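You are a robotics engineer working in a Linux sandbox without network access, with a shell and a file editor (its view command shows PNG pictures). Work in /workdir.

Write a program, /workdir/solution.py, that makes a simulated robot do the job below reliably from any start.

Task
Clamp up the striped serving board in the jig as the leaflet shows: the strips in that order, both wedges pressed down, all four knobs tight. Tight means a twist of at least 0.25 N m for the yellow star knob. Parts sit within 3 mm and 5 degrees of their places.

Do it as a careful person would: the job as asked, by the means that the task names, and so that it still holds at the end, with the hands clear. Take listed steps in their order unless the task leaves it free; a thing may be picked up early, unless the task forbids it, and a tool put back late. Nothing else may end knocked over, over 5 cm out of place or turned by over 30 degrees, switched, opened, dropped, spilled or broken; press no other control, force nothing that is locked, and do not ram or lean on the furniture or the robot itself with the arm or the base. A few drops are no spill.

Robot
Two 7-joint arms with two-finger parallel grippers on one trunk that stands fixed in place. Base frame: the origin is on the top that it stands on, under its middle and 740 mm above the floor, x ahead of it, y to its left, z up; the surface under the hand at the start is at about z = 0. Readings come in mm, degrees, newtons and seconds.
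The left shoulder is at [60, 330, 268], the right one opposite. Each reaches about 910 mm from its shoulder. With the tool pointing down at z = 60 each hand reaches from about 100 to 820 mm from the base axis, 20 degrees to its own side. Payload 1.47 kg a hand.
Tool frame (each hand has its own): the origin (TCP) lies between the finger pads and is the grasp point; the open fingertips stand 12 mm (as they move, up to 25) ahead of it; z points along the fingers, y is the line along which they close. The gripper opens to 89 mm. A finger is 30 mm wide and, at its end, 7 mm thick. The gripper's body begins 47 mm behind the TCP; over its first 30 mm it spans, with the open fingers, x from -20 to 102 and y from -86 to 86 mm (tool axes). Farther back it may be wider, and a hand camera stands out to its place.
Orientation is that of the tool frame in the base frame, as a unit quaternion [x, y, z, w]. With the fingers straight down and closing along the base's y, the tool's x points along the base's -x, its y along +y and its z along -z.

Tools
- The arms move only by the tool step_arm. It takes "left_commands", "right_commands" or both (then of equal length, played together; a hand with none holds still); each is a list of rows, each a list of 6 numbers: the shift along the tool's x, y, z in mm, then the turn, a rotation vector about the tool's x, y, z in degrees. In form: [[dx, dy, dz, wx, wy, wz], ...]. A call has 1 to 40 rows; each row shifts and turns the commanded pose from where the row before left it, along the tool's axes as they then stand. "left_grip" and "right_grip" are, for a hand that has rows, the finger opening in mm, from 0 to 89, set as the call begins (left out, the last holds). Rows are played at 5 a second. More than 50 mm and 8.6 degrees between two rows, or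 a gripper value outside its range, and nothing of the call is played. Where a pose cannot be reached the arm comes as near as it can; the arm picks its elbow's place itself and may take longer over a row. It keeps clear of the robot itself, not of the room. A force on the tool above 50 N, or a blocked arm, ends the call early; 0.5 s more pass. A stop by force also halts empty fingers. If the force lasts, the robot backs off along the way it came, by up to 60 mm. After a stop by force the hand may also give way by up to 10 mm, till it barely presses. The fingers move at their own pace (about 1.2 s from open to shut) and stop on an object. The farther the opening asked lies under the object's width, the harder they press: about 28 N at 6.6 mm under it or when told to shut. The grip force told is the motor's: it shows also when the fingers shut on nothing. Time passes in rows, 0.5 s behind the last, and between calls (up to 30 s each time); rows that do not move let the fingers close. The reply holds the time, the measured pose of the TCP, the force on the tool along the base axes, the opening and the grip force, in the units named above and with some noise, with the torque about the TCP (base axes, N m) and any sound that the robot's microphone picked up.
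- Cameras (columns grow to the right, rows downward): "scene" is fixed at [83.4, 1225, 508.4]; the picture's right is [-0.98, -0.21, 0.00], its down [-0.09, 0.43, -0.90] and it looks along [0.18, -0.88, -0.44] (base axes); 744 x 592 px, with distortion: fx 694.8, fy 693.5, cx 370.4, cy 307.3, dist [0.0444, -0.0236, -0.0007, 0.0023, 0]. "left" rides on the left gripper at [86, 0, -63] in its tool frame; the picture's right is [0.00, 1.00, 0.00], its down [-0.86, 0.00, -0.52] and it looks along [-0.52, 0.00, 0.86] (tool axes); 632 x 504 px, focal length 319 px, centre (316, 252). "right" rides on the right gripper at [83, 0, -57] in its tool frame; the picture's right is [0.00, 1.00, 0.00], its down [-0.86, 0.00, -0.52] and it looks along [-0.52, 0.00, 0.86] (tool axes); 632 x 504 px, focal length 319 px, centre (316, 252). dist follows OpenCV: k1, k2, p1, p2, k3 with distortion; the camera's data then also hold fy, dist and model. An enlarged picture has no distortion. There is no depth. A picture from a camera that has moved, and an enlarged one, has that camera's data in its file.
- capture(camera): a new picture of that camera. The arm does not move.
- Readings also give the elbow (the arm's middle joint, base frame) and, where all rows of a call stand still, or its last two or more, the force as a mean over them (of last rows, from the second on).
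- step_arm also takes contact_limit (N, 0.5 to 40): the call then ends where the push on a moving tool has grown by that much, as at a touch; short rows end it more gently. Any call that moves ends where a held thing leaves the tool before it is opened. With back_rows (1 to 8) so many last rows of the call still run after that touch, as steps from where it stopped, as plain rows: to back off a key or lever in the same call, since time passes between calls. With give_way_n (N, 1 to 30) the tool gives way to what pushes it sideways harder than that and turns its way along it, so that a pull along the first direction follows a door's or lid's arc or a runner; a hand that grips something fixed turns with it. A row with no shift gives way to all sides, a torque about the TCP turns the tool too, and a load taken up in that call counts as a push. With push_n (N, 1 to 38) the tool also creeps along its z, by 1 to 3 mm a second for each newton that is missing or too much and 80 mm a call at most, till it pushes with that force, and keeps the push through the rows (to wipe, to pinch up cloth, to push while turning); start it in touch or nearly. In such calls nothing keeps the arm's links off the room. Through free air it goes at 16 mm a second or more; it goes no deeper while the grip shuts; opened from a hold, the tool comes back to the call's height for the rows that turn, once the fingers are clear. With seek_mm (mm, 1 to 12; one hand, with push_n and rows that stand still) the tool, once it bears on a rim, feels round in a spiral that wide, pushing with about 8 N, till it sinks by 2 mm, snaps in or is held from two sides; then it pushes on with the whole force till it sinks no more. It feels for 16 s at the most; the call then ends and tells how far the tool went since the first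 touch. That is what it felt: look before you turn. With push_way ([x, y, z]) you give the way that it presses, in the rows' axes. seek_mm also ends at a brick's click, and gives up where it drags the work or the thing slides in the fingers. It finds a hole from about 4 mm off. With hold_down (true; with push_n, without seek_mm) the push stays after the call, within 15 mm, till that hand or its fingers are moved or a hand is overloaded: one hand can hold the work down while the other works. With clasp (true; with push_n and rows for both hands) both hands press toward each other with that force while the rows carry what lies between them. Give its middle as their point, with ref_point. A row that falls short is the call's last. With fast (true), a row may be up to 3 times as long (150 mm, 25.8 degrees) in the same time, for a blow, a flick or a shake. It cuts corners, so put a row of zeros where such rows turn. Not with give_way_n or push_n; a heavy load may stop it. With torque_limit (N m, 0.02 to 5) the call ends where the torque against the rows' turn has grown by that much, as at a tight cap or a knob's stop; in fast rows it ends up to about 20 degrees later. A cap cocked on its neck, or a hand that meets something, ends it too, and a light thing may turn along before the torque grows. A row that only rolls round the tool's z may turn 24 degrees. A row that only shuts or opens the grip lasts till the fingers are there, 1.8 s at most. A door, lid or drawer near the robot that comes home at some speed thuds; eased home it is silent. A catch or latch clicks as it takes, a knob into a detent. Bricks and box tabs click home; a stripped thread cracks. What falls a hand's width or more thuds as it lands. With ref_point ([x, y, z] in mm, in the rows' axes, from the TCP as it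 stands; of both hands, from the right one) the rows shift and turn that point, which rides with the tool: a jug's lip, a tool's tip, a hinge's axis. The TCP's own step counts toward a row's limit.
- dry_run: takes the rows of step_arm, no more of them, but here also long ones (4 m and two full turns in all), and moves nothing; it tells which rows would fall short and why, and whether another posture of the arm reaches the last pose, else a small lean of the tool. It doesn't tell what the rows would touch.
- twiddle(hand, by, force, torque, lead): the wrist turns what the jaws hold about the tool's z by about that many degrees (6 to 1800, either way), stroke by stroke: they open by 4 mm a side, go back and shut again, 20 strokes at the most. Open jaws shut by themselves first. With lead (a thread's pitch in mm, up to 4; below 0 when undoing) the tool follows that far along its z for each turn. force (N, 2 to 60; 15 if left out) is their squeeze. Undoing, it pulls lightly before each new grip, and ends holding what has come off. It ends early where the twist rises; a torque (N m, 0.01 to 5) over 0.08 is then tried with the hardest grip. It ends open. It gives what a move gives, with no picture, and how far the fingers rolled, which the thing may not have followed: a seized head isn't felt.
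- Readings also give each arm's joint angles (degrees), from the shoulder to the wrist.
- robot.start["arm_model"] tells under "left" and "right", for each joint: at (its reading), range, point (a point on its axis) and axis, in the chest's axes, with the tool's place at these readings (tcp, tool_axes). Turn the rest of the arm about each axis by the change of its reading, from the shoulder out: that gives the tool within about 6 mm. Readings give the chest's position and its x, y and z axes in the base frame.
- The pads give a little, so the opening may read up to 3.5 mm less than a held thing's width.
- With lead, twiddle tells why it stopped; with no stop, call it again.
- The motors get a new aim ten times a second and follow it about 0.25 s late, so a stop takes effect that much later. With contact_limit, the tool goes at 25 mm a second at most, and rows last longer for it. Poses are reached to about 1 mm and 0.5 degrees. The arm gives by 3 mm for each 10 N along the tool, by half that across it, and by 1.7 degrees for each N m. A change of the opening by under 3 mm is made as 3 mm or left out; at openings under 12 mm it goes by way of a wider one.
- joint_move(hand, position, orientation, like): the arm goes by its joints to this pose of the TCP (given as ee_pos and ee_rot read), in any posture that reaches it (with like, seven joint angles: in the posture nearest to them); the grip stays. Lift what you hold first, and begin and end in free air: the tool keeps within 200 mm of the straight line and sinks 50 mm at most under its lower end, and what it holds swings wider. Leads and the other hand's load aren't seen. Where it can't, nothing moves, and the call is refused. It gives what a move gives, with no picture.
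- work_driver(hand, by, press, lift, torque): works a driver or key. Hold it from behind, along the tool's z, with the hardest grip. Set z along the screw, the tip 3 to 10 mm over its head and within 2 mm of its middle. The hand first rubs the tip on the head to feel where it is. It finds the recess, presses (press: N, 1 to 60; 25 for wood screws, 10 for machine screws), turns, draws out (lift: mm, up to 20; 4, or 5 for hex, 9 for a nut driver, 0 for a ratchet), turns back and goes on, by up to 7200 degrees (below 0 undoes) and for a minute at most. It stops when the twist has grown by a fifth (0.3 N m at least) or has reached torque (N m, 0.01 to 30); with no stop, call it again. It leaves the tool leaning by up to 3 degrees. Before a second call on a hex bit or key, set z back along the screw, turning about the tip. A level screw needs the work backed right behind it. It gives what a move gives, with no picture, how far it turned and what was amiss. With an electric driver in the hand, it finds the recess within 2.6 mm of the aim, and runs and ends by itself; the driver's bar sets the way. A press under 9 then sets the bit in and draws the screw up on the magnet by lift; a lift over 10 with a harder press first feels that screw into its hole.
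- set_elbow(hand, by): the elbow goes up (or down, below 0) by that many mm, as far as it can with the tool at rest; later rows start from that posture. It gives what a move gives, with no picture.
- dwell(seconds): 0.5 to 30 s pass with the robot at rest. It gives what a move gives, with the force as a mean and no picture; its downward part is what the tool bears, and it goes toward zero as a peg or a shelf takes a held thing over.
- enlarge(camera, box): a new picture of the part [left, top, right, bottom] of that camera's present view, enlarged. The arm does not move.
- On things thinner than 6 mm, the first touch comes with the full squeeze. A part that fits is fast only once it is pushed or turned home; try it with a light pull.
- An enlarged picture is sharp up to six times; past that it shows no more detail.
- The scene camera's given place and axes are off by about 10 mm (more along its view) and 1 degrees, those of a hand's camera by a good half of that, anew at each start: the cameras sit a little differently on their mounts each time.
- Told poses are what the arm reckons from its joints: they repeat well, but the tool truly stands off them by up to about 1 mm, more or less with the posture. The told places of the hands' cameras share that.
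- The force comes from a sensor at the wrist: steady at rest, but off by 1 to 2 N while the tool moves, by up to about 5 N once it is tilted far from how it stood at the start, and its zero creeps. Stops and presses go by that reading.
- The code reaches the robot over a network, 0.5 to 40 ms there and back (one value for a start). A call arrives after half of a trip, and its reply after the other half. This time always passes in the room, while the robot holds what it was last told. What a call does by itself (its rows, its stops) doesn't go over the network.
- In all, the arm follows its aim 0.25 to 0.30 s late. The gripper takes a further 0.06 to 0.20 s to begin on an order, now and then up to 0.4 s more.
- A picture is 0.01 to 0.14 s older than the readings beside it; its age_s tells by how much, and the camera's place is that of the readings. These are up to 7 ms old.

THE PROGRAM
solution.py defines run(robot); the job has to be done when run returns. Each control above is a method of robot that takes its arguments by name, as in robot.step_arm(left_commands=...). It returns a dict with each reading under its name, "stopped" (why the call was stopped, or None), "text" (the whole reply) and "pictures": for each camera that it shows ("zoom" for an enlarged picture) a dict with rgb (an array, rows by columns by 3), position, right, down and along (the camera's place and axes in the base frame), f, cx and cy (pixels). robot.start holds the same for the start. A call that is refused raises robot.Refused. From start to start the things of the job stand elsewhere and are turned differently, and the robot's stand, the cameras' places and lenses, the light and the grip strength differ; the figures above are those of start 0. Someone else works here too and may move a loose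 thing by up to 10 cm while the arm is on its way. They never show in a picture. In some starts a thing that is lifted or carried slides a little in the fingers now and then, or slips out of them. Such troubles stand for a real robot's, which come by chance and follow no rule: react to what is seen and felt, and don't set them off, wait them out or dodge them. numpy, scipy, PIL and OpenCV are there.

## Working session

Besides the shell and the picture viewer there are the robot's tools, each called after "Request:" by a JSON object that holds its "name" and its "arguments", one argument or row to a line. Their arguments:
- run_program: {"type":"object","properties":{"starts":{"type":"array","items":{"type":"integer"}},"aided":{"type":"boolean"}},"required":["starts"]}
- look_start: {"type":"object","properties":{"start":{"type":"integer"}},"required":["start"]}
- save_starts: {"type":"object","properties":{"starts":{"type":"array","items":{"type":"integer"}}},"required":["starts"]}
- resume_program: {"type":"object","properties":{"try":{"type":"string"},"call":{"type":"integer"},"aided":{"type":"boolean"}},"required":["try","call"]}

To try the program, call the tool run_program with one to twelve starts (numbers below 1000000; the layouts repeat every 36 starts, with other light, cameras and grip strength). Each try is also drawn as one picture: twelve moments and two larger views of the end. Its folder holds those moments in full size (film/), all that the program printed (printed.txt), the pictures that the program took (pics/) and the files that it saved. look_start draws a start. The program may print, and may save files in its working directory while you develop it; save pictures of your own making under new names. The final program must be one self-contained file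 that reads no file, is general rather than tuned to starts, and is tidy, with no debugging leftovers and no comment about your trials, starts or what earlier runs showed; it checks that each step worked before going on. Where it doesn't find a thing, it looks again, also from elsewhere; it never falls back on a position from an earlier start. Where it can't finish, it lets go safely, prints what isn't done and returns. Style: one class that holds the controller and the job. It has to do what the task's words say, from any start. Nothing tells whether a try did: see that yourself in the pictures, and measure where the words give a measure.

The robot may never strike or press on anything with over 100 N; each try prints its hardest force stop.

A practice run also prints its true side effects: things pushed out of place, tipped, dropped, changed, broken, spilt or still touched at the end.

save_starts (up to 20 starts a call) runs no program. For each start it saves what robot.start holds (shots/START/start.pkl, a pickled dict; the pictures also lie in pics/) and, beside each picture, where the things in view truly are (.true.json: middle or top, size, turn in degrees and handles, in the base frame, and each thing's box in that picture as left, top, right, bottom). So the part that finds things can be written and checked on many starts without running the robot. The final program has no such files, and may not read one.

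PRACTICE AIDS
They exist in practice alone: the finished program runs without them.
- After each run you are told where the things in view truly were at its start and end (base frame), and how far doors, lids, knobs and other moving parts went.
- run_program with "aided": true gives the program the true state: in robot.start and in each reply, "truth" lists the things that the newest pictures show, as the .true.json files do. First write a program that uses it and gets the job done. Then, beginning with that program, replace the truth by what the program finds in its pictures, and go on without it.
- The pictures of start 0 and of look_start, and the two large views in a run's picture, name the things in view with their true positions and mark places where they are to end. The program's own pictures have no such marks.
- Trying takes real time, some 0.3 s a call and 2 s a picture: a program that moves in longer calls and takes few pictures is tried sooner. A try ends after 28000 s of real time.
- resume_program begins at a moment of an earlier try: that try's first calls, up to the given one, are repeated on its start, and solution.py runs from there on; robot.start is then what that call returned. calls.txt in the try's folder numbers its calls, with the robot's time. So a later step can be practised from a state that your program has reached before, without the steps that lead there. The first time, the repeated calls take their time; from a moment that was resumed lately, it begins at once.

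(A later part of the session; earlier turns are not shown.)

Request:
{"name": "run_program", "arguments": {
  "starts": [4,6,13,15,16,24,27,32,34,11],
  "aided": true
}}

```text
start 4: the program ran to its end; ended at 52 s after 31 calls; force stops 0; side effects: none; picture: runs/008_start4/film.png
truly, at the start (base frame, mm): clamping jig middle [426.0, 217.0, 40.0], turned -9.0 degrees; cherry strip middle [215.0, 582.0, 13.0], turned 175.0 degrees; narrow maple strip middle [370.0, 40.0, 13.0], turned 0.0 degrees; walnut strip middle [469.0, 422.0, 13.0], turned 10.0 degrees; wide maple strip middle [401.0, 653.0, 13.0], turned 1.0 degrees; walnut strip middle [414.0, 702.0, 13.0], turned -177.0 degrees; narrow maple strip middle [285.0, 486.0, 13.0], turned -1.0 degrees; cherry strip middle [430.0, -6.0, 13.0], turned -1.0 degrees; pressure bar middle [342.0, -71.0, 22.0], turned 10.0 degrees; wedge middle [133.0, 47.0, 7.0], turned 112.0 degrees; oak clamping bar middle [398.0, -149.0, 9.0], turned -87.0 degrees; wedge middle [87.0, 180.0, 7.0], turned -135.0 degrees; oak clamping bar middle [392.0, -249.0, 9.0], turned -91.0 degrees; yellow star knob middle [186.0, 244.0, 11.0], turned -121.0 degrees; yellow star knob middle [273.0, 411.0, 11.0], turned -127.0 degrees; yellow star knob middle [169.0, 349.0, 11.0], turned 59.0 degrees
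truly, at the end (base frame, mm): clamping jig middle [426.0, 217.0, 40.0], turned -9.0 degrees; cherry strip middle [215.0, 582.0, 13.0], turned 175.0 degrees; narrow maple strip middle [370.0, 40.0, 13.0], turned 0.0 degrees; walnut strip middle [469.0, 422.0, 13.0], turned 10.0 degrees; wide maple strip middle [401.0, 653.0, 13.0], turned 1.0 degrees; walnut strip middle [414.0, 702.0, 13.0], turned -177.0 degrees; narrow maple strip middle [285.0, 486.0, 13.0], turned -1.0 degrees; cherry strip middle [430.0, -6.0, 13.0], turned -1.0 degrees; pressure bar middle [342.0, -71.0, 22.0], turned 10.0 degrees; wedge middle [133.0, 47.0, 7.0], turned 112.0 degrees; oak clamping bar middle [398.0, -149.0, 9.0], turned -87.0 degrees; wedge middle [87.0, 180.0, 7.0], turned -135.0 degrees; oak clamping bar middle [392.0, -249.0, 9.0], turned -91.0 degrees; yellow star knob middle [186.0, 244.0, 11.0], turned -121.0 degrees; yellow star knob middle [273.0, 411.0, 11.0], turned -127.0 degrees; yellow star knob middle [51.0, 109.0, 11.0], turned 16.0 degrees
right [ 293. -563.  400.] [-45. -27.  -0. 114.   0.  93.  -0.] [-43.0, -26.7, -1.6, 114.0, -0.5, 92.8, 0.6] [0.] None
left [330. 500. 384.] [-39. -47.  -3. 137.  15.  72. -44.] [-40.9, -47.0, -1.9, 136.9, 16.1, 71.6, -45.2] [0.01] None
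left [330. 150. 384.] [ 41. -45.   3. 136. -16.  71.  46.] [39.2, -45.6, 3.9, 136.1, -14.5, 71.1, 44.7] [0.01] None
left [387. 229. 272.] [ 17. -52.  -0. 162.  -0.  39.   0.] [17.0, -51.8, 0.2, 162.2, 0.0, 38.6, 0.2] [0.16] None
left [421. 202. 275.] [ 32. -14.   1. 126. -24.  77. 114.] [32.9, -13.9, 0.6, 125.5, -24.5, 77.2, 113.9] [0.03] None
left [431. 232. 275.] [   2.  -14.   -1.  126.   24.   77. -114.] [4.5, -14.0, -3.5, 125.6, 24.0, 76.9, -113.1] [0.03] None
left [380. 288. 259.] [  7. -30.  -0. 140.   0.  70. 130.] [5.2, -30.2, 1.8, 139.7, 1.2, 70.5, 129.0] [0.] None
left [129. 121. 206.] [ 84. -75.   1. 173. -14.  67.  48.] [82.0, -75.2, 3.3, 173.7, -11.3, 67.1, 46.2] [0.75] None
left [293. 563. 400.] [-45. -27.  -0. 114.   0.  93.   0.] [-43.4, -26.7, -1.3, 114.0, -0.3, 92.7, 0.4] [0.] None
right [ 330. -500.  384.] [-39. -47.  -3. 137.  15.  72. -44.] [-41.2, -46.6, -1.6, 136.6, 16.2, 71.9, -45.4] [0.01] None
right [ 330. -150.  384.] [ 41. -45.   3. 136. -16.  71.  46.] [39.1, -45.5, 4.1, 135.9, -14.5, 71.2, 44.8] [0.01] None
right [403. 183. 272.] [ 56.   8.   0. 113.   0.  28.  -0.] [53.1, 7.8, 3.3, 112.8, -0.7, 28.5, 0.7] [0.] None
right [439. 208. 275.] [ 44.  47.   3.  44.  22.  94. -99.] [43.5, 46.8, 5.1, 44.2, 21.1, 93.0, -99.0] [1.3] None
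right [413. 226. 275.] [ 68.  47.  -3.  44. -22.  94.  99.] [67.9, 47.0, -2.9, 43.7, -22.4, 93.5, 99.3] [1.3] None
right [435. 133. 259.] [ 51.  24.   0.  80.   0.  76. 135.] [51.1, 24.3, -0.2, 79.5, 0.3, 76.2, 134.6] [0.] None
right [ 129. -121.  206.] [ 84. -75.   1. 174. -14.  68.  48.] [84.5, -75.0, 0.8, 173.5, -14.1, 67.7, 48.4] [0.75] None
right [ 293. -563.  400.] [-45. -27.  -0. 114.   0.  93.  -0.] [-43.6, -26.8, -1.0, 114.1, -0.5, 92.6, 0.7] [0.] None

start 6: the program ran to its end; ended at 52 s after 31 calls; force stops 0; side effects: none; picture: runs/008_start6/film.png
truly, at the start (base frame, mm): clamping jig middle [387.0, -150.0, 40.0], turned -90.0 degrees; cherry strip middle [446.0, 321.0, 13.0], turned -162.0 degrees; narrow maple strip middle [399.0, -353.0, 13.0], turned 8.0 degrees; walnut strip middle [398.0, 51.0, 13.0], turned 5.0 degrees; wide maple strip middle [429.0, 188.0, 13.0], turned 0.0 degrees; walnut strip middle [123.0, 134.0, 13.0], turned 97.0 degrees; narrow maple strip middle [384.0, 127.0, 13.0], turned -4.0 degrees; cherry strip middle [327.0, -405.0, 13.0], turned 0.0 degrees; pressure bar middle [523.0, -452.0, 22.0], turned -177.0 degrees; wedge middle [139.0, -204.0, 7.0], turned 56.0 degrees; oak clamping bar middle [366.0, -686.0, 9.0], turned -91.0 degrees; wedge middle [215.0, -162.0, 7.0], turned 0.0 degrees; oak clamping bar middle [291.0, -568.0, 9.0], turned -102.0 degrees; yellow star knob middle [176.0, -62.0, 11.0], turned 139.0 degrees; yellow star knob middle [213.0, 73.0, 11.0], turned -93.0 degrees; yellow star knob middle [53.0, -248.0, 11.0], turned -162.0 degrees
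truly, at the end (base frame, mm): clamping jig middle [387.0, -150.0, 40.0], turned -90.0 degrees; cherry strip middle [446.0, 321.0, 13.0], turned -162.0 degrees; narrow maple strip middle [399.0, -353.0, 13.0], turned 8.0 degrees; walnut strip middle [398.0, 51.0, 13.0], turned 5.0 degrees; wide maple strip middle [429.0, 188.0, 13.0], turned 0.0 degrees; walnut strip middle [123.0, 134.0, 13.0], turned 97.0 degrees; narrow maple strip middle [384.0, 127.0, 13.0], turned -4.0 degrees; cherry strip middle [327.0, -405.0, 13.0], turned 0.0 degrees; pressure bar middle [523.0, -452.0, 22.0], turned -177.0 degrees; wedge middle [139.0, -204.0, 7.0], turned 56.0 degrees; oak clamping bar middle [366.0, -686.0, 9.0], turned -91.0 degrees; wedge middle [215.0, -162.0, 7.0], turned 0.0 degrees; oak clamping bar middle [291.0, -568.0, 9.0], turned -102.0 degrees; yellow star knob middle [176.0, -62.0, 11.0], turned 139.0 degrees; yellow star knob middle [83.0, -74.0, 11.0], turned 163.0 degrees; yellow star knob middle [213.0, 73.0, 11.0], turned -93.0 degrees
right [ 293. -563.  400.] [-45. -27.   0. 114.  -0.  93.  -0.] [-43.4, -26.8, -1.2, 114.0, -0.5, 92.7, 0.5] [0.] None
left [330. 500. 384.] [-39. -47.  -3. 137.  15.  72. -44.] [-40.7, -46.8, -2.1, 136.7, 16.0, 71.8, -44.9] [0.01] None
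left [330. 150. 384.] [ 41. -45.   3. 136. -16.  71.  46.] [39.0, -45.6, 4.3, 136.2, -14.6, 71.0, 45.0] [0.01] None
left [ 364. -117.  272.] [ 56.  -7.   0. 130.  -0.  26.   0.] [54.1, -6.5, 1.7, 129.5, 0.0, 26.0, 0.1] [0.] None
left [ 374. -159.  275.] [ 68.  24.  -2.  80. -24.  82. 106.] [70.0, 23.9, -4.0, 80.2, -23.0, 81.5, 105.0] [0.03] None
left [ 400. -141.  275.] [  43.   24.    2.   80.   24.   82. -106.] [40.2, 23.8, 5.6, 80.5, 22.7, 81.2, -104.9] [0.03] None
left [395. -66. 259.] [ 50.   8.  -0. 102.  -0.  70. 134.] [50.9, 8.5, -1.3, 101.4, 0.3, 70.4, 133.7] [0.] None
left [129. 121. 206.] [ 84. -75.   1. 174. -14.  67.  48.] [84.6, -75.5, 0.9, 173.9, -14.2, 67.6, 48.7] [0.75] None
left [293. 563. 400.] [-45. -27.   0. 114.  -0.  93.   0.] [-43.2, -26.9, -1.4, 114.2, -0.6, 92.5, 0.6] [0.] None
right [ 330. -500.  384.] [-39. -47.  -3. 137.  15.  72. -44.] [-41.1, -46.8, -1.7, 136.7, 16.2, 71.9, -45.2] [0.01] None
right [ 330. -150.  384.] [ 41. -45.   3. 136. -16.  71.  46.] [38.9, -45.5, 4.1, 136.1, -14.3, 71.0, 44.9] [0.01] None
right [ 352. -170.  272.] [ 29. -55.  -0. 163.   0.  40.  -0.] [28.6, -54.7, 0.1, 163.4, 0.5, 40.1, -0.5] [0.21] None
right [ 395. -164.  275.] [  13.  -16.   -1.  127.   24.   77. -114.] [14.5, -15.8, -2.3, 127.3, 23.9, 77.2, -113.5] [0.03] None
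right [ 379. -136.  275.] [ 44. -16.   1. 127. -24.  77. 114.] [41.9, -15.8, 3.4, 127.3, -23.8, 77.2, 113.4] [0.03] None
right [ 356. -229.  259.] [ 19. -32.   0. 141.  -0.  71. 130.] [18.8, -32.2, -0.1, 141.1, 0.1, 71.1, 129.9] [0.] None
right [ 129. -121.  206.] [ 84. -75.   1. 174. -14.  68.  48.] [81.9, -75.2, 3.3, 173.6, -11.2, 67.1, 46.1] [0.75] None
right [ 293. -563.  400.] [-45. -27.   0. 114.  -0.  93.  -0.] [-43.6, -26.7, -1.1, 114.1, -0.3, 92.6, 0.4] [0.] None

start 13: the program ran to its end; ended at 50 s after 31 calls; force stops 0; side effects: none; picture: runs/008_start13/film.png
truly, at the start (base frame, mm): clamping jig middle [412.0, -157.0, 40.0], turned 176.0 degrees; cherry strip middle [370.0, 160.0, 13.0], turned 0.0 degrees; narrow maple strip middle [405.0, -334.0, 13.0], turned -5.0 degrees; walnut strip middle [133.0, 77.0, 13.0], turned -89.0 degrees; wide maple strip middle [251.0, 347.0, 13.0], turned 9.0 degrees; walnut strip middle [376.0, 283.0, 13.0], turned -3.0 degrees; narrow maple strip middle [378.0, 91.0, 13.0], turned -171.0 degrees; cherry strip middle [300.0, -398.0, 13.0], turned -1.0 degrees; pressure bar middle [515.0, -623.0, 22.0], turned 4.0 degrees; wedge middle [77.0, -94.0, 7.0], turned 55.0 degrees; oak clamping bar middle [313.0, -458.0, 9.0], turned -83.0 degrees; wedge middle [73.0, -175.0, 7.0], turned -77.0 degrees; oak clamping bar middle [370.0, -533.0, 9.0], turned -93.0 degrees; yellow star knob middle [395.0, 222.0, 11.0], turned 14.0 degrees; yellow star knob middle [198.0, 146.0, 11.0], turned -57.0 degrees; yellow star knob middle [194.0, 25.0, 11.0], turned 74.0 degrees
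truly, at the end (base frame, mm): clamping jig middle [412.0, -157.0, 40.0], turned 176.0 degrees; cherry strip middle [370.0, 160.0, 13.0], turned 0.0 degrees; narrow maple strip middle [405.0, -334.0, 13.0], turned -5.0 degrees; walnut strip middle [133.0, 77.0, 13.0], turned -89.0 degrees; wide maple strip middle [251.0, 347.0, 13.0], turned 9.0 degrees; walnut strip middle [376.0, 283.0, 13.0], turned -3.0 degrees; narrow maple strip middle [378.0, 91.0, 13.0], turned -171.0 degrees; cherry strip middle [300.0, -398.0, 13.0], turned -1.0 degrees; pressure bar middle [515.0, -623.0, 22.0], turned 4.0 degrees; wedge middle [77.0, -94.0, 7.0], turned 55.0 degrees; oak clamping bar middle [313.0, -458.0, 9.0], turned -83.0 degrees; wedge middle [73.0, -175.0, 7.0], turned -77.0 degrees; oak clamping bar middle [370.0, -533.0, 9.0], turned -93.0 degrees; yellow star knob middle [395.0, 222.0, 11.0], turned 14.0 degrees; yellow star knob middle [198.0, 146.0, 11.0], turned -57.0 degrees; yellow star knob middle [194.0, 25.0, 11.0], turned 74.0 degrees
right [ 293. -563.  400.] [-45. -27.  -0. 114.   0.  93.   0.] [-43.6, -26.8, -1.1, 114.1, -0.2, 92.6, 0.5] [0.] None
left [330. 500. 384.] [-39. -47.  -3. 137.  15.  72. -44.] [-37.3, -47.2, -4.2, 137.1, 13.9, 71.0, -42.8] [0.01] None
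left [330. 150. 384.] [ 41. -45.   3. 136. -16.  71.  46.] [39.0, -45.5, 4.2, 136.0, -14.5, 71.2, 45.1] [0.01] None
left [ 388. -124.  272.] [ 54.  -3.  -0. 125.   0.  26.  -0.] [51.7, -2.9, 2.4, 125.5, 0.2, 26.4, -0.1] [0.] None
left [ 399. -166.  275.] [ 67.  29.  -2.  73. -24.  84. 104.] [68.0, 28.5, -4.2, 73.4, -22.6, 83.2, 104.0] [0.03] None
left [ 425. -148.  275.] [  42.   29.    2.   73.   24.   84. -104.] [38.7, 28.6, 6.3, 73.4, 21.9, 83.2, -103.3] [0.03] None
left [418. -73. 259.] [ 48.  12.   0.  97.   0.  71. 134.] [47.6, 12.2, 0.8, 96.6, 0.0, 71.1, 134.4] [0.] None
left [129. 121. 206.] [ 84. -75.   1. 174. -14.  68.  48.] [84.3, -75.1, 1.2, 173.6, -14.0, 67.6, 48.6] [0.75] None
left [293. 563. 400.] [-45. -27.  -0. 114.   0.  93.  -0.] [-43.4, -26.7, -1.2, 114.0, -0.5, 92.8, 0.4] [0.] None
right [ 330. -500.  384.] [-39. -47.  -3. 137.  15.  72. -44.] [-41.3, -46.8, -1.6, 136.6, 16.1, 71.9, -45.1] [0.01] None
right [ 330. -150.  384.] [ 41. -45.   3. 136. -16.  71.  46.] [38.9, -45.4, 4.4, 135.9, -14.5, 71.2, 45.2] [0.01] None
right [ 376. -175.  272.] [ 26. -49.   0. 161.  -0.  37.   0.] [25.9, -49.4, 0.3, 161.2, 0.2, 37.0, 0.1] [0.13] None
right [ 419. -171.  275.] [  11.  -12.   -1.  124.   24.   77. -113.] [12.7, -12.5, -2.3, 124.3, 24.2, 76.5, -113.4] [0.03] None
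right [ 405. -143.  275.] [ 41. -12.   1. 124. -24.  77. 113.] [40.2, -12.4, 1.8, 124.1, -24.2, 76.7, 113.0] [0.03] None
right [ 378. -234.  259.] [ 17. -28.  -0. 138.   0.  70. 131.] [16.5, -28.2, 0.0, 138.2, 0.2, 70.1, 130.4] [0.] None
right [ 129. -121.  206.] [ 84. -75.   1. 174. -14.  68.  48.] [81.9, -75.5, 3.3, 173.8, -11.3, 67.1, 46.0] [0.75] None
right [ 293. -563.  400.] [-45. -27.  -0. 114.   0.  93.   0.] [-43.2, -26.7, -1.4, 113.9, -0.5, 92.7, 0.4] [0.] None

start 15: the program ran to its end; ended at 40 s after 27 calls; force stops 0; side effects: none; picture: runs/008_start15/film.png
truly, at the start (base frame, mm): clamping jig middle [387.0, -250.0, 40.0], turned -90.0 degrees; cherry strip middle [352.0, 55.0, 13.0], turned -3.0 degrees; narrow maple strip middle [446.0, -463.0, 13.0], turned -2.0 degrees; walnut strip middle [361.0, -60.0, 13.0], turned -6.0 degrees; wide maple strip middle [382.0, 125.0, 13.0], turned -3.0 degrees; walnut strip middle [465.0, 238.0, 13.0], turned -154.0 degrees; narrow maple strip middle [372.0, -12.0, 13.0], turned 1.0 degrees; cherry strip middle [358.0, -516.0, 13.0], turned 2.0 degrees; pressure bar middle [361.0, -570.0, 22.0], turned 1.0 degrees; wedge middle [95.0, -100.0, 7.0], turned -117.0 degrees; oak clamping bar middle [429.0, -621.0, 9.0], turned -94.0 degrees; wedge middle [466.0, -766.0, 7.0], turned -92.0 degrees; oak clamping bar middle [370.0, -675.0, 9.0], turned -90.0 degrees; yellow star knob middle [101.0, -24.0, 11.0], turned -127.0 degrees; yellow star knob middle [144.0, -517.0, 11.0], turned 155.0 degrees; yellow star knob middle [197.0, -219.0, 11.0], turned -139.0 degrees
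truly, at the end (base frame, mm): clamping jig middle [387.0, -250.0, 40.0], turned -90.0 degrees; cherry strip middle [352.0, 55.0, 13.0], turned -3.0 degrees; narrow maple strip middle [446.0, -463.0, 13.0], turned -2.0 degrees; walnut strip middle [361.0, -60.0, 13.0], turned -6.0 degrees; wide maple strip middle [382.0, 125.0, 13.0], turned -3.0 degrees; walnut strip middle [465.0, 238.0, 13.0], turned -154.0 degrees; narrow maple strip middle [372.0, -12.0, 13.0], turned 1.0 degrees; cherry strip middle [358.0, -516.0, 13.0], turned 2.0 degrees; pressure bar middle [361.0, -570.0, 22.0], turned 1.0 degrees; wedge middle [95.0, -100.0, 7.0], turned -117.0 degrees; oak clamping bar middle [429.0, -621.0, 9.0], turned -94.0 degrees; wedge middle [466.0, -766.0, 7.0], turned -92.0 degrees; oak clamping bar middle [370.0, -675.0, 9.0], turned -90.0 degrees; yellow star knob middle [94.0, -230.0, 11.0], turned -43.0 degrees; yellow star knob middle [101.0, -24.0, 11.0], turned -127.0 degrees; yellow star knob middle [144.0, -517.0, 11.0], turned 155.0 degrees
right [ 293. -563.  400.] [-45. -27.   0. 114.  -0.  93.   0.] [-42.2, -26.8, -2.1, 114.0, -0.9, 92.7, 1.0] [0.] None
left [330. 500. 384.] [-39. -47.  -3. 137.  15.  72. -44.] [-41.2, -46.5, -1.8, 136.5, 16.1, 72.1, -45.2] [0.01] None
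left [330. 150. 384.] [ 41. -45.   3. 136. -16.  71.  46.] [39.0, -45.6, 4.2, 136.0, -14.5, 71.1, 45.1] [0.01] None
left [ 367. -215.  272.] [ 61.   9.   0. 111.   0.  29.  -0.] [54.6, 9.3, 6.3, 110.8, -2.1, 29.3, 1.6] [0.] None
noik left [ 372.99842656 -257.89399054  274.67416422]
noik left [ 401.00157344 -242.10600946  274.67416422]
left [ 403. -167.  259.] [ 55.  26.  -0.  77.  -0.  77. 135.] [55.4, 26.0, -0.1, 77.1, 0.1, 76.7, 134.9] [0.] None
left [129. 121. 206.] [ 84. -75.   1. 173. -14.  68.  48.] [85.1, -74.7, 0.5, 173.4, -14.8, 67.7, 49.1] [0.75] None
left [293. 563. 400.] [-45. -27.   0. 114.  -0.  93.   0.] [-43.6, -26.8, -1.1, 114.0, -0.4, 92.7, 0.4] [0.] None
right [ 330. -500.  384.] [-39. -47.  -3. 137.  15.  72. -44.] [-38.2, -47.0, -3.7, 136.9, 14.3, 71.3, -43.5] [0.01] None
right [ 330. -150.  384.] [ 41. -45.   3. 136. -16.  72.  46.] [39.3, -45.5, 4.0, 135.9, -14.6, 71.2, 44.9] [0.01] None
right [ 348. -260.  272.] [ 14. -66.   0. 167.  -0.  48.   0.] [13.6, -66.3, 0.2, 167.3, 0.1, 48.0, -0.1] [0.38] None
right [ 391. -266.  275.] [  -3.  -23.   -2.  133.   23.   79. -115.] [-3.3, -22.8, -1.4, 133.1, 23.4, 79.0, -114.7] [0.02] None
right [ 383. -234.  275.] [ 31. -23.   2. 133. -23.  79. 115.] [28.5, -22.8, 3.5, 133.2, -23.0, 78.7, 114.2] [0.02] None
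right [ 337. -318.  259.] [  2. -40.   0. 146.  -0.  74. 129.] [0.4, -40.2, 1.6, 146.1, 1.2, 74.2, 127.4] [0.] None
right [ 129. -121.  206.] [ 84. -75.   1. 173. -14.  68.  48.] [82.1, -74.9, 3.4, 173.6, -11.4, 67.2, 46.5] [0.75] None
right [ 293. -563.  400.] [-45. -27.   0. 114.  -0.  93.   0.] [-43.4, -26.8, -1.3, 114.2, -0.5, 92.6, 0.4] [0.] None

start 16: the program ran to its end; ended at 51 s after 31 calls; force stops 0; side effects: none; picture: runs/008_start16/film.png
truly, at the start (base frame, mm): clamping jig middle [387.0, 50.0, 40.0], turned -90.0 degrees; cherry strip middle [371.0, 322.0, 13.0], turned 6.0 degrees; narrow maple strip middle [485.0, -156.0, 13.0], turned 0.0 degrees; walnut strip middle [372.0, 258.0, 13.0], turned 0.0 degrees; wide maple strip middle [434.0, 434.0, 13.0], turned 0.0 degrees; walnut strip middle [524.0, 541.0, 13.0], turned 169.0 degrees; narrow maple strip middle [214.0, 228.0, 13.0], turned 86.0 degrees; cherry strip middle [346.0, -206.0, 13.0], turned 1.0 degrees; pressure bar middle [328.0, -265.0, 22.0], turned -174.0 degrees; wedge middle [598.0, -225.0, 30.0], turned 96.0 degrees; oak clamping bar middle [395.0, -331.0, 9.0], turned -89.0 degrees; wedge middle [169.0, -180.0, 7.0], turned 20.0 degrees; oak clamping bar middle [408.0, -428.0, 9.0], turned -95.0 degrees; yellow star knob middle [60.0, 204.0, 11.0], turned 34.0 degrees; yellow star knob middle [153.0, 80.0, 11.0], turned 123.0 degrees; yellow star knob middle [207.0, 20.0, 11.0], turned -174.0 degrees
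truly, at the end (base frame, mm): clamping jig middle [387.0, 50.0, 40.0], turned -90.0 degrees; cherry strip middle [371.0, 322.0, 13.0], turned 6.0 degrees; narrow maple strip middle [485.0, -156.0, 13.0], turned 0.0 degrees; walnut strip middle [372.0, 258.0, 13.0], turned 0.0 degrees; wide maple strip middle [434.0, 434.0, 13.0], turned 0.0 degrees; walnut strip middle [524.0, 541.0, 13.0], turned 169.0 degrees; narrow maple strip middle [214.0, 228.0, 13.0], turned 86.0 degrees; cherry strip middle [346.0, -206.0, 13.0], turned 1.0 degrees; pressure bar middle [328.0, -265.0, 22.0], turned -174.0 degrees; wedge middle [598.0, -225.0, 30.0], turned 96.0 degrees; oak clamping bar middle [395.0, -331.0, 9.0], turned -89.0 degrees; wedge middle [169.0, -180.0, 7.0], turned 20.0 degrees; oak clamping bar middle [408.0, -428.0, 9.0], turned -95.0 degrees; yellow star knob middle [60.0, 204.0, 11.0], turned 34.0 degrees; yellow star knob middle [153.0, 80.0, 11.0], turned 123.0 degrees; yellow star knob middle [207.0, 20.0, 11.0], turned -174.0 degrees
right [ 293. -563.  400.] [-45. -27.  -0. 114.   0.  93.  -0.] [-43.2, -26.6, -1.4, 113.9, -0.4, 92.8, 0.5] [0.] None
left [330. 500. 384.] [-39. -47.  -3. 137.  15.  72. -44.] [-41.3, -46.6, -1.7, 136.6, 16.2, 71.9, -45.0] [0.01] None
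left [330. 150. 384.] [ 41. -45.   3. 136. -16.  71.  46.] [38.8, -45.4, 4.4, 135.9, -14.4, 71.3, 45.0] [0.01] None
left [356.  76. 272.] [ 41. -39.  -0. 156.   0.  32.  -0.] [39.8, -38.9, 0.9, 155.6, 0.7, 32.3, -0.3] [0.02] None
left [377.  38. 275.] [ 55.  -5.   0. 117. -25.  76. 112.] [53.3, -5.2, 1.9, 116.8, -24.7, 76.6, 112.3] [0.03] None
left [397.  62. 275.] [  26.   -5.   -0.  117.   25.   76. -112.] [27.5, -5.3, -1.5, 116.8, 24.7, 76.4, -112.1] [0.03] None
left [373. 133. 259.] [ 32. -20.  -0. 132.   0.  68. 132.] [28.6, -20.6, 3.2, 132.2, 1.2, 68.2, 130.4] [0.] None
left [129. 121. 206.] [ 84. -75.   1. 174. -14.  67.  48.] [82.5, -75.1, 2.6, 173.6, -12.0, 67.2, 46.6] [0.75] None
left [293. 563. 400.] [-45. -27.  -0. 114.   0.  93.   0.] [-43.2, -26.7, -1.3, 114.0, -0.5, 92.7, 0.5] [0.] None
right [ 330. -500.  384.] [-39. -47.  -3. 137.  15.  72. -44.] [-41.2, -46.6, -1.7, 136.5, 16.0, 72.1, -45.2] [0.01] None
right [ 330. -150.  384.] [ 41. -45.   3. 136. -16.  71.  46.] [39.1, -45.5, 4.2, 136.0, -14.6, 71.2, 45.0] [0.01] None
right [361.  19. 272.] [ 49. -22.   0. 144.  -0.  27.   0.] [48.3, -22.4, 1.1, 144.2, 0.4, 27.3, -0.2] [0.] None
right [399.  40. 275.] [  36.    8.    1.  102.   25.   77. -110.] [38.8, 8.0, -2.4, 101.4, 25.2, 78.0, -110.0] [0.03] None
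right [375.  60. 275.] [ 63.   8.  -1. 102. -25.  77. 110.] [63.3, 7.8, -1.4, 101.9, -24.8, 77.4, 109.6] [0.03] None
right [386. -35. 259.] [ 42.  -7.  -0. 119.   0.  68. 133.] [41.8, -6.8, 0.5, 119.2, -0.1, 67.6, 132.8] [0.] None
right [ 129. -121.  206.] [ 84. -75.   1. 174. -14.  68.  48.] [84.5, -75.0, 1.5, 173.6, -14.0, 67.6, 48.8] [0.75] None
right [ 293. -563.  400.] [-45. -27.  -0. 114.   0.  93.  -0.] [-43.4, -26.9, -1.2, 114.1, -0.6, 92.5, 0.6] [0.] None

start 24: the program ran to its end; ended at 50 s after 31 calls; force stops 0; side effects: none; picture: runs/008_start24/film.png
truly, at the start (base frame, mm): clamping jig middle [435.0, -59.0, 40.0], turned 78.0 degrees; cherry strip middle [421.0, 280.0, 13.0], turned -2.0 degrees; narrow maple strip middle [370.0, -260.0, 13.0], turned 0.0 degrees; walnut strip middle [375.0, 149.0, 13.0], turned -2.0 degrees; wide maple strip middle [348.0, 335.0, 13.0], turned -3.0 degrees; walnut strip middle [384.0, 451.0, 13.0], turned 145.0 degrees; narrow maple strip middle [434.0, 224.0, 13.0], turned -4.0 degrees; cherry strip middle [428.0, -312.0, 13.0], turned -5.0 degrees; pressure bar middle [370.0, -360.0, 22.0], turned 0.0 degrees; wedge middle [202.0, -342.0, 7.0], turned 169.0 degrees; oak clamping bar middle [275.0, -538.0, 9.0], turned -93.0 degrees; wedge middle [139.0, -238.0, 30.0], turned 123.0 degrees; oak clamping bar middle [424.0, -418.0, 9.0], turned 85.0 degrees; yellow star knob middle [194.0, -81.0, 11.0], turned -115.0 degrees; yellow star knob middle [86.0, 195.0, 11.0], turned -136.0 degrees; yellow star knob middle [124.0, -56.0, 11.0], turned 37.0 degrees
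truly, at the end (base frame, mm): clamping jig middle [435.0, -59.0, 40.0], turned 78.0 degrees; cherry strip middle [421.0, 280.0, 13.0], turned -2.0 degrees; narrow maple strip middle [370.0, -260.0, 13.0], turned 0.0 degrees; walnut strip middle [375.0, 149.0, 13.0], turned -2.0 degrees; wide maple strip middle [348.0, 335.0, 13.0], turned -3.0 degrees; walnut strip middle [384.0, 451.0, 13.0], turned 145.0 degrees; narrow maple strip middle [434.0, 224.0, 13.0], turned -4.0 degrees; cherry strip middle [428.0, -312.0, 13.0], turned -5.0 degrees; pressure bar middle [370.0, -360.0, 22.0], turned 0.0 degrees; wedge middle [202.0, -342.0, 7.0], turned 169.0 degrees; oak clamping bar middle [275.0, -538.0, 9.0], turned -93.0 degrees; wedge middle [139.0, -238.0, 30.0], turned 123.0 degrees; oak clamping bar middle [424.0, -418.0, 9.0], turned 85.0 degrees; yellow star knob middle [194.0, -81.0, 11.0], turned -115.0 degrees; yellow star knob middle [86.0, 195.0, 11.0], turned -136.0 degrees; yellow star knob middle [124.0, -56.0, 11.0], turned 37.0 degrees
right [ 293. -563.  400.] [-45. -27.  -0. 114.  -0.  93.  -0.] [-43.2, -26.7, -1.3, 113.9, -0.5, 92.7, 0.6] [0.] None
left [330. 500. 384.] [-39. -47.  -3. 137.  15.  72. -44.] [-41.4, -47.1, -1.6, 137.0, 16.5, 71.7, -45.3] [0.01] None
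left [330. 150. 384.] [ 41. -45.   3. 136. -16.  71.  46.] [39.0, -45.4, 4.3, 135.9, -14.6, 71.2, 45.1] [0.01] None
left [407. -30. 272.] [ 46. -14.   0. 137.  -0.  26.   0.] [45.6, -14.4, 0.5, 137.4, 0.2, 26.1, -0.1] [0.] None
left [423. -70. 275.] [ 59.  15.  -1.  92. -25.  79. 108.] [58.9, 15.5, -1.1, 91.8, -24.6, 79.2, 108.0] [0.03] None
left [447. -48. 275.] [  33.   15.    1.   92.   25.   79. -108.] [29.8, 15.5, 5.1, 92.1, 23.7, 78.8, -107.2] [0.03] None
left [429.  25. 259.] [ 40.   1.   0. 111.  -0.  68. 133.] [42.8, 0.5, -3.3, 111.2, 0.0, 68.1, 133.3] [0.] None
left [129. 121. 206.] [ 84. -75.   1. 174. -14.  68.  48.] [84.8, -74.8, 0.7, 173.4, -14.4, 67.7, 48.9] [0.75] None
left [293. 563. 400.] [-45. -27.   0. 114.  -0.  93.   0.] [-43.5, -26.8, -1.3, 114.2, -0.4, 92.5, 0.4] [0.] None
right [ 330. -500.  384.] [-39. -47.  -3. 137.  15.  72. -44.] [-41.1, -46.8, -1.6, 136.7, 15.9, 71.8, -44.8] [0.01] None
right [ 330. -150.  384.] [ 41. -45.   3. 136. -16.  71.  46.] [39.0, -45.4, 4.1, 135.9, -14.5, 71.2, 44.7] [0.01] None
right [402. -83. 272.] [ 36. -31.   0. 151.  -0.  29.   0.] [35.7, -31.2, 0.1, 150.8, 0.6, 29.4, -0.5] [0.] None
right [444. -72. 275.] [  22.    1.    0.  110.   25.   77. -111.] [24.2, 0.6, -2.0, 110.4, 24.9, 76.6, -111.1] [0.03] None
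right [426. -46. 275.] [ 50.   1.  -0. 110. -25.  77. 111.] [37.0, 0.6, 12.7, 110.5, -25.2, 76.6, 111.4] [0.03] None
right [ 414. -141.  259.] [ 28. -14.  -0. 127.   0.  68. 132.] [26.2, -14.3, 1.6, 126.7, 0.7, 67.4, 131.7] [0.] None
right [ 129. -121.  206.] [ 84. -75.   1. 174. -14.  68.  48.] [82.1, -75.4, 3.0, 173.8, -11.6, 67.1, 46.2] [0.75] None
right [ 293. -563.  400.] [-45. -27.  -0. 114.  -0.  93.  -0.] [-43.6, -26.9, -1.2, 114.3, -0.3, 92.5, 0.6] [0.] None

start 27: the program ran to its end; ended at 47 s after 27 calls; force stops 0; side effects: none; picture: runs/008_start27/film.png
truly, at the start (base frame, mm): clamping jig middle [440.0, 232.0, 40.0], turned 90.0 degrees; cherry strip middle [370.0, 560.0, 13.0], turned 0.0 degrees; narrow maple strip middle [274.0, -277.0, 13.0], turned -7.0 degrees; walnut strip middle [414.0, 483.0, 13.0], turned 19.0 degrees; wide maple strip middle [398.0, 607.0, 13.0], turned -1.0 degrees; walnut strip middle [418.0, 750.0, 13.0], turned -165.0 degrees; narrow maple strip middle [424.0, 659.0, 13.0], turned -4.0 degrees; cherry strip middle [152.0, -84.0, 13.0], turned 75.0 degrees; pressure bar middle [351.0, -70.0, 22.0], turned 2.0 degrees; wedge middle [234.0, 248.0, 7.0], turned 72.0 degrees; oak clamping bar middle [355.0, -123.0, 9.0], turned -87.0 degrees; wedge middle [370.0, -5.0, 7.0], turned -143.0 degrees; oak clamping bar middle [368.0, -179.0, 9.0], turned -89.0 degrees; yellow star knob middle [212.0, 369.0, 11.0], turned -123.0 degrees; yellow star knob middle [125.0, 84.0, 11.0], turned -23.0 degrees; yellow star knob middle [150.0, 403.0, 11.0], turned -98.0 degrees
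truly, at the end (base frame, mm): clamping jig middle [440.0, 232.0, 40.0], turned 90.0 degrees; cherry strip middle [370.0, 560.0, 13.0], turned 0.0 degrees; narrow maple strip middle [274.0, -277.0, 13.0], turned -7.0 degrees; walnut strip middle [414.0, 483.0, 13.0], turned 19.0 degrees; wide maple strip middle [398.0, 607.0, 13.0], turned -1.0 degrees; walnut strip middle [418.0, 750.0, 13.0], turned -165.0 degrees; narrow maple strip middle [424.0, 659.0, 13.0], turned -4.0 degrees; cherry strip middle [152.0, -84.0, 13.0], turned 75.0 degrees; pressure bar middle [351.0, -70.0, 22.0], turned 2.0 degrees; wedge middle [234.0, 248.0, 7.0], turned 72.0 degrees; oak clamping bar middle [355.0, -123.0, 9.0], turned -87.0 degrees; wedge middle [370.0, -5.0, 7.0], turned -143.0 degrees; oak clamping bar middle [368.0, -179.0, 9.0], turned -89.0 degrees; yellow star knob middle [212.0, 369.0, 11.0], turned -123.0 degrees; yellow star knob middle [56.0, 210.0, 11.0], turned 88.0 degrees; yellow star knob middle [125.0, 84.0, 11.0], turned -23.0 degrees
right [ 293. -563.  400.] [-45. -27.  -0. 114.   0.  93.   0.] [-43.2, -26.7, -1.2, 114.0, -0.6, 92.7, 0.7] [0.] None
left [330. 500. 384.] [-39. -47.  -3. 137.  15.  72. -44.] [-41.1, -47.0, -1.7, 136.8, 16.2, 71.8, -45.3] [0.01] None
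left [330. 150. 384.] [ 41. -45.   3. 136. -16.  71.  46.] [39.0, -45.5, 4.3, 136.1, -14.5, 71.0, 45.1] [0.01] None
left [401. 242. 272.] [ 14. -49.  -0. 161.   0.  37.  -0.] [14.3, -48.9, 0.2, 160.6, 0.2, 37.6, -0.2] [0.13] None
left [436. 216. 275.] [ 29. -12.   1. 124. -24.  77. 113.] [26.6, -12.3, 3.7, 124.1, -24.0, 76.6, 113.1] [0.03] None
left [444. 248. 275.] [  -1.  -12.   -1.  124.   24.   77. -113.] [0.3, -12.4, -1.6, 124.0, 24.2, 76.8, -113.2] [0.03] None
left [391. 301. 259.] [  5. -28.  -0. 138.   0.  70. 131.] [2.8, -28.3, 1.8, 138.4, 1.0, 69.8, 129.5] [0.] None
left [129. 121. 206.] [ 84. -75.   1. 174. -14.  68.  48.] [82.3, -74.9, 3.2, 173.6, -11.5, 67.0, 46.4] [0.75] None
left [293. 563. 400.] [-45. -27.  -0. 114.   0.  93.  -0.] [-43.4, -27.0, -1.3, 114.2, -0.4, 92.6, 0.3] [0.] None
right [ 330. -500.  384.] [-39. -47.  -3. 137.  15.  72. -44.] [-41.2, -46.7, -1.6, 136.6, 16.1, 71.9, -44.9] [0.01] None
right [ 330. -150.  384.] [ 41. -45.   3. 136. -16.  71.  46.] [39.0, -45.3, 4.1, 135.7, -14.4, 71.3, 44.9] [0.01] None
right [417. 198. 272.] [ 56.  11.  -0. 108.  -0.  30.   0.] [52.0, 11.4, 4.2, 108.0, -1.6, 29.8, 1.0] [0.] None
noik right [453.31539847 222.99670566 274.67416422]
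noik right [426.68460153 241.00329434 274.67416422]
right [449. 148. 259.] [ 51.  29.   0.  72.   0.  79. 135.] [52.5, 29.2, -2.4, 72.3, 1.3, 78.5, 134.3] [0.] None
right [ 129. -121.  206.] [ 84. -75.   1. 173. -14.  67.  48.] [84.9, -75.0, 1.1, 173.6, -14.4, 67.7, 49.0] [0.75] None
right [ 293. -563.  400.] [-45. -27.  -0. 114.   0.  93.   0.] [-43.1, -26.7, -1.5, 114.0, -0.5, 92.8, 0.4] [0.] None

start 32: the program ran to its end; ended at 51 s after 31 calls; force stops 0; side effects: none; picture: runs/008_start32/film.png
truly, at the start (base frame, mm): clamping jig middle [319.0, -17.0, 40.0], turned 89.0 degrees; cherry strip middle [305.0, 316.0, 13.0], turned -2.0 degrees; narrow maple strip middle [332.0, -205.0, 13.0], turned -3.0 degrees; walnut strip middle [95.0, 75.0, 13.0], turned 81.0 degrees; wide maple strip middle [326.0, 369.0, 13.0], turned -1.0 degrees; walnut strip middle [347.0, 480.0, 13.0], turned -172.0 degrees; narrow maple strip middle [121.0, 230.0, 13.0], turned -2.0 degrees; cherry strip middle [421.0, -281.0, 13.0], turned 166.0 degrees; pressure bar middle [339.0, -519.0, 22.0], turned -168.0 degrees; wedge middle [335.0, 254.0, 7.0], turned 6.0 degrees; oak clamping bar middle [392.0, -360.0, 9.0], turned -89.0 degrees; wedge middle [81.0, -132.0, 7.0], turned -46.0 degrees; oak clamping bar middle [271.0, -429.0, 9.0], turned -91.0 degrees; yellow star knob middle [407.0, 262.0, 11.0], turned -175.0 degrees; yellow star knob middle [169.0, 178.0, 11.0], turned 71.0 degrees; yellow star knob middle [225.0, -329.0, 11.0], turned 152.0 degrees
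truly, at the end (base frame, mm): clamping jig middle [319.0, -17.0, 40.0], turned 89.0 degrees; cherry strip middle [305.0, 316.0, 13.0], turned -2.0 degrees; narrow maple strip middle [332.0, -205.0, 13.0], turned -3.0 degrees; walnut strip middle [95.0, 75.0, 13.0], turned 81.0 degrees; wide maple strip middle [326.0, 369.0, 13.0], turned -1.0 degrees; walnut strip middle [347.0, 480.0, 13.0], turned -172.0 degrees; narrow maple strip middle [121.0, 230.0, 13.0], turned -2.0 degrees; cherry strip middle [421.0, -281.0, 13.0], turned 166.0 degrees; pressure bar middle [339.0, -519.0, 22.0], turned -168.0 degrees; wedge middle [335.0, 254.0, 7.0], turned 6.0 degrees; oak clamping bar middle [392.0, -360.0, 9.0], turned -89.0 degrees; wedge middle [81.0, -132.0, 7.0], turned -46.0 degrees; oak clamping bar middle [271.0, -429.0, 9.0], turned -91.0 degrees; yellow star knob middle [407.0, 262.0, 11.0], turned -175.0 degrees; yellow star knob middle [169.0, 178.0, 11.0], turned 71.0 degrees; yellow star knob middle [225.0, -329.0, 11.0], turned 152.0 degrees
right [ 293. -563.  400.] [-45. -27.  -0. 114.   0.  93.  -0.] [-43.4, -26.7, -1.1, 114.0, -0.6, 92.8, 0.8] [0.] None
left [330. 500. 384.] [-39. -47.  -3. 137.  15.  72. -44.] [-37.4, -46.9, -4.0, 136.8, 13.9, 71.3, -42.9] [0.01] None
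left [330. 150. 384.] [ 41. -45.   3. 136. -16.  71.  46.] [39.1, -45.3, 4.1, 135.8, -14.6, 71.4, 45.1] [0.01] None
left [295.  15. 272.] [ 53. -38.   0. 155.   0.  32.  -0.] [52.6, -38.2, 0.9, 155.3, 0.6, 31.9, -0.3] [0.02] None
left [306. -27. 275.] [ 67.  -5.   0. 116. -25.  76. 112.] [62.7, -4.7, 5.0, 116.2, -24.5, 76.5, 112.2] [0.03] None
left [332.  -7. 275.] [  39.   -5.   -0.  116.   25.   76. -112.] [42.9, -5.0, -4.1, 116.6, 24.6, 76.2, -112.1] [0.03] None
left [324.  67. 259.] [ 45. -20.   0. 132.  -0.  68. 132.] [41.2, -20.0, 3.2, 131.7, 1.4, 68.2, 130.2] [0.] None
left [129. 121. 206.] [ 84. -75.   1. 174. -14.  68.  48.] [85.3, -75.0, 0.3, 173.5, -14.8, 67.8, 49.0] [0.75] None
left [293. 563. 400.] [-45. -27.   0. 114.  -0.  93.   0.] [-43.6, -26.7, -1.2, 113.9, -0.4, 92.7, 0.5] [0.] None
right [ 330. -500.  384.] [-39. -47.  -3. 137.  15.  72. -44.] [-41.2, -46.7, -1.6, 136.6, 15.9, 71.9, -45.2] [0.01] None
right [ 330. -150.  384.] [ 41. -45.   3. 136. -16.  71.  46.] [39.0, -45.5, 4.1, 136.0, -14.4, 71.0, 44.8] [0.01] None
right [293. -48. 272.] [ 50. -45.   0. 159.  -0.  35.   0.] [49.8, -45.1, 0.6, 158.7, 0.6, 35.6, -0.3] [0.08] None
right [331. -27. 275.] [  36.  -10.   -1.  122.   25.   77. -113.] [36.3, -9.6, -1.2, 121.4, 24.4, 76.6, -113.0] [0.03] None
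right [307.  -7. 275.] [ 65. -10.   1. 122. -25.  77. 113.] [60.9, -9.6, 4.6, 121.3, -23.9, 76.6, 112.3] [0.03] None
right [ 320. -102.  259.] [ 41. -25.  -0. 136.  -0.  69. 131.] [39.0, -25.4, 1.9, 136.2, 1.1, 69.2, 130.1] [0.] None
right [ 129. -121.  206.] [ 84. -75.   1. 174. -14.  68.  48.] [84.5, -75.1, 0.9, 173.7, -14.1, 67.6, 48.5] [0.75] None
right [ 293. -563.  400.] [-45. -27.  -0. 114.   0.  93.  -0.] [-43.5, -26.8, -1.1, 114.0, -0.5, 92.6, 0.5] [0.] None

start 34: the program ran to its end; ended at 51 s after 27 calls; force stops 0; side effects: none; picture: runs/008_start34/film.png
truly, at the start (base frame, mm): clamping jig middle [437.0, 297.0, 40.0], turned 177.0 degrees; cherry strip middle [306.0, 558.0, 13.0], turned -2.0 degrees; narrow maple strip middle [370.0, 40.0, 13.0], turned 0.0 degrees; walnut strip middle [391.0, 460.0, 13.0], turned -1.0 degrees; wide maple strip middle [334.0, 613.0, 13.0], turned 4.0 degrees; walnut strip middle [489.0, 667.0, 13.0], turned 178.0 degrees; narrow maple strip middle [374.0, 498.0, 13.0], turned 1.0 degrees; cherry strip middle [385.0, 94.0, 13.0], turned -7.0 degrees; pressure bar middle [394.0, -5.0, 22.0], turned -6.0 degrees; wedge middle [128.0, 76.0, 7.0], turned -97.0 degrees; oak clamping bar middle [385.0, -106.0, 9.0], turned -88.0 degrees; wedge middle [53.0, 132.0, 7.0], turned 69.0 degrees; oak clamping bar middle [342.0, -223.0, 9.0], turned 111.0 degrees; yellow star knob middle [178.0, 422.0, 11.0], turned 149.0 degrees; yellow star knob middle [148.0, 500.0, 11.0], turned -90.0 degrees; yellow star knob middle [174.0, 263.0, 11.0], turned 150.0 degrees
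truly, at the end (base frame, mm): clamping jig middle [437.0, 297.0, 40.0], turned 177.0 degrees; cherry strip middle [306.0, 558.0, 13.0], turned -2.0 degrees; narrow maple strip middle [370.0, 40.0, 13.0], turned 0.0 degrees; walnut strip middle [391.0, 460.0, 13.0], turned -1.0 degrees; wide maple strip middle [334.0, 613.0, 13.0], turned 4.0 degrees; walnut strip middle [489.0, 667.0, 13.0], turned 178.0 degrees; narrow maple strip middle [374.0, 498.0, 13.0], turned 1.0 degrees; cherry strip middle [385.0, 94.0, 13.0], turned -7.0 degrees; pressure bar middle [394.0, -5.0, 22.0], turned -6.0 degrees; wedge middle [128.0, 76.0, 7.0], turned -97.0 degrees; oak clamping bar middle [385.0, -106.0, 9.0], turned -88.0 degrees; wedge middle [53.0, 132.0, 7.0], turned 69.0 degrees; oak clamping bar middle [342.0, -223.0, 9.0], turned 111.0 degrees; yellow star knob middle [178.0, 422.0, 11.0], turned 149.0 degrees; yellow star knob middle [148.0, 500.0, 11.0], turned -90.0 degrees; yellow star knob middle [174.0, 263.0, 11.0], turned 150.0 degrees
right [ 293. -563.  400.] [-45. -27.  -0. 114.  -0.  93.  -0.] [-42.6, -26.9, -1.7, 114.2, -0.7, 92.5, 0.9] [0.] None
left [330. 500. 384.] [-39. -47.  -3. 137.  15.  72. -44.] [-41.1, -46.6, -1.8, 136.6, 16.0, 72.0, -45.0] [0.01] None
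left [330. 150. 384.] [ 41. -45.   3. 136. -16.  71.  46.] [39.0, -45.4, 4.2, 135.9, -14.5, 71.2, 45.2] [0.01] None
left [397. 301. 272.] [  5. -53.   0. 163.  -0.  39.   0.] [5.1, -53.0, -0.3, 162.6, -0.2, 39.6, -0.3] [0.18] None
left [436. 281. 275.] [ 20. -15.   1. 126. -24.  77. 114.] [19.0, -14.8, 2.4, 126.3, -23.9, 77.1, 113.3] [0.03] None
left [438. 313. 275.] [ -10.  -15.   -1.  126.   24.   77. -114.] [-7.3, -15.1, -3.9, 126.6, 23.6, 76.8, -113.4] [0.03] None
left [377. 357. 259.] [ -5. -31.   0. 140.   0.  71. 130.] [-6.6, -31.3, 1.5, 140.5, 0.8, 70.8, 129.6] [0.] None
left [129. 121. 206.] [ 84. -75.   1. 174. -14.  67.  48.] [82.0, -75.2, 3.2, 173.7, -11.3, 67.1, 46.1] [0.75] None
left [293. 563. 400.] [-45. -27.   0. 114.   0.  93.   0.] [-43.3, -26.6, -1.4, 114.0, -0.4, 92.8, 0.3] [0.] None
right [ 330. -500.  384.] [-40. -47.  -3. 137.  15.  72. -44.] [-41.2, -47.0, -1.5, 136.8, 16.0, 71.7, -45.1] [0.01] None
right [ 330. -150.  384.] [ 41. -45.   3. 136. -16.  71.  46.] [39.1, -45.4, 4.1, 135.9, -14.5, 71.3, 44.8] [0.01] None
right [416. 262. 272.] [59. 21. -0. 94. -0. 34.  0.] [57.9, 21.5, 1.3, 93.9, -1.3, 33.7, 1.0] [0.] None
noik right [450.77519886 288.71730467 274.67416422]
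noik right [423.22480114 305.28269533 274.67416422]
right [450. 213. 259.] [ 54.  47.  -0.  43.  -0.  90. 135.] [55.2, 46.7, -2.1, 43.7, 1.6, 89.4, 134.4] [1.29] None
right [ 129. -121.  206.] [ 84. -75.   1. 174. -14.  68.  48.] [85.3, -75.0, 0.3, 173.5, -14.9, 67.8, 49.5] [0.75] None
right [ 293. -563.  400.] [-45. -27.  -0. 114.  -0.  93.  -0.] [-43.5, -26.6, -1.3, 113.9, -0.4, 92.8, 0.6] [0.] None

start 11: the program ran to its end; ended at 52 s after 31 calls; force stops 0; side effects: none; picture: runs/008_start11/film.png
truly, at the start (base frame, mm): clamping jig middle [417.0, -13.0, 40.0], turned -171.0 degrees; cherry strip middle [370.0, 260.0, 13.0], turned 0.0 degrees; narrow maple strip middle [377.0, -255.0, 13.0], turned -4.0 degrees; walnut strip middle [432.0, 191.0, 13.0], turned -14.0 degrees; wide maple strip middle [462.0, 311.0, 13.0], turned 3.0 degrees; walnut strip middle [207.0, 438.0, 13.0], turned -163.0 degrees; narrow maple strip middle [98.0, 218.0, 13.0], turned 5.0 degrees; cherry strip middle [364.0, -301.0, 13.0], turned 0.0 degrees; pressure bar middle [408.0, -342.0, 22.0], turned 2.0 degrees; oak clamping bar middle [372.0, -399.0, 9.0], turned -89.0 degrees; wedge middle [107.0, -131.0, 7.0], turned 98.0 degrees; oak clamping bar middle [376.0, -539.0, 9.0], turned -142.0 degrees; yellow star knob middle [202.0, 138.0, 11.0], turned -150.0 degrees; yellow star knob middle [162.0, 50.0, 11.0], turned -38.0 degrees; yellow star knob middle [178.0, -324.0, 11.0], turned 165.0 degrees; yellow star knob middle [441.0, -196.0, 11.0], turned -85.0 degrees
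truly, at the end (base frame, mm): clamping jig middle [417.0, -13.0, 40.0], turned -171.0 degrees; cherry strip middle [370.0, 260.0, 13.0], turned 0.0 degrees; narrow maple strip middle [377.0, -255.0, 13.0], turned -4.0 degrees; walnut strip middle [432.0, 191.0, 13.0], turned -14.0 degrees; wide maple strip middle [462.0, 311.0, 13.0], turned 3.0 degrees; walnut strip middle [207.0, 438.0, 13.0], turned -163.0 degrees; narrow maple strip middle [98.0, 218.0, 13.0], turned 5.0 degrees; cherry strip middle [364.0, -301.0, 13.0], turned 0.0 degrees; pressure bar middle [408.0, -342.0, 22.0], turned 2.0 degrees; wedge middle [192.0, -52.0, 7.0], turned 7.0 degrees; oak clamping bar middle [372.0, -399.0, 9.0], turned -89.0 degrees; wedge middle [107.0, -131.0, 7.0], turned 98.0 degrees; oak clamping bar middle [376.0, -539.0, 9.0], turned -142.0 degrees; yellow star knob middle [202.0, 138.0, 11.0], turned -150.0 degrees; yellow star knob middle [162.0, 50.0, 11.0], turned -38.0 degrees; yellow star knob middle [178.0, -324.0, 11.0], turned 165.0 degrees
right [ 293. -563.  400.] [-45. -27.   0. 114.  -0.  93.   0.] [-42.7, -26.9, -1.7, 114.1, -0.7, 92.6, 1.0] [0.] None
left [330. 500. 384.] [-39. -47.  -3. 137.  15.  72. -44.] [-41.1, -46.8, -1.7, 136.7, 16.0, 71.8, -45.1] [0.01] None
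left [330. 150. 384.] [ 41. -45.   3. 136. -16.  71.  46.] [39.0, -45.4, 4.2, 135.9, -14.6, 71.3, 45.1] [0.01] None
left [388.  15. 272.] [ 44. -24.  -0. 145.   0.  27.  -0.] [44.1, -23.8, -0.2, 145.4, -0.1, 27.4, 0.0] [0.] None
left [406. -25. 275.] [ 57.   7.  -1. 103. -25.  77. 110.] [52.6, 6.8, 4.5, 103.0, -25.4, 77.5, 110.2] [0.03] None
left [428.  -1. 275.] [  30.    7.    1.  103.   25.   77. -110.] [24.7, 6.5, 6.8, 103.4, 24.1, 76.8, -109.3] [0.03] None
left [408.  71. 259.] [ 37.  -8.  -0. 120.   0.  68. 133.] [32.2, -7.9, 4.2, 120.3, 0.6, 67.7, 132.4] [0.] None
left [129. 121. 206.] [ 84. -75.   1. 173. -14.  67.  48.] [83.4, -75.3, 1.8, 173.8, -12.8, 67.2, 47.4] [0.75] None
left [293. 563. 400.] [-45. -27.   0. 114.   0.  93.   0.] [-43.4, -26.8, -1.3, 114.1, -0.4, 92.6, 0.5] [0.] None
right [ 330. -500.  384.] [-39. -47.  -3. 137.  15.  72. -44.] [-41.1, -46.8, -1.8, 136.7, 16.3, 71.8, -45.4] [0.01] None
right [ 330. -150.  384.] [ 41. -45.   3. 136. -16.  71.  46.] [38.9, -45.7, 4.2, 136.3, -14.4, 70.9, 44.9] [0.01] None
right [387. -40. 272.] [ 42. -28.  -0. 148.   0.  28.  -0.] [41.4, -27.6, 0.3, 148.3, 0.2, 28.4, -0.3] [0.] None
right [428. -25. 275.] [  28.    3.    0.  107.   25.   77. -111.] [32.5, 3.3, -4.4, 107.3, 25.4, 76.8, -110.9] [0.03] None
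right [406.  -1. 275.] [ 55.   3.  -0. 107. -25.  77. 111.] [50.1, 3.3, 4.9, 107.1, -25.2, 77.0, 111.0] [0.03] None
right [405. -97. 259.] [ 34. -11.  -0. 124.   0.  68. 132.] [32.2, -11.4, 1.8, 123.9, 0.4, 67.3, 132.3] [0.] None
right [ 129. -121.  206.] [ 84. -75.   1. 174. -14.  68.  48.] [82.9, -74.8, 2.5, 173.5, -12.3, 67.2, 47.1] [0.75] None
right [ 293. -563.  400.] [-45. -27.   0. 114.  -0.  93.   0.] [-43.5, -26.7, -1.1, 114.0, -0.5, 92.8, 0.5] [0.] None
```

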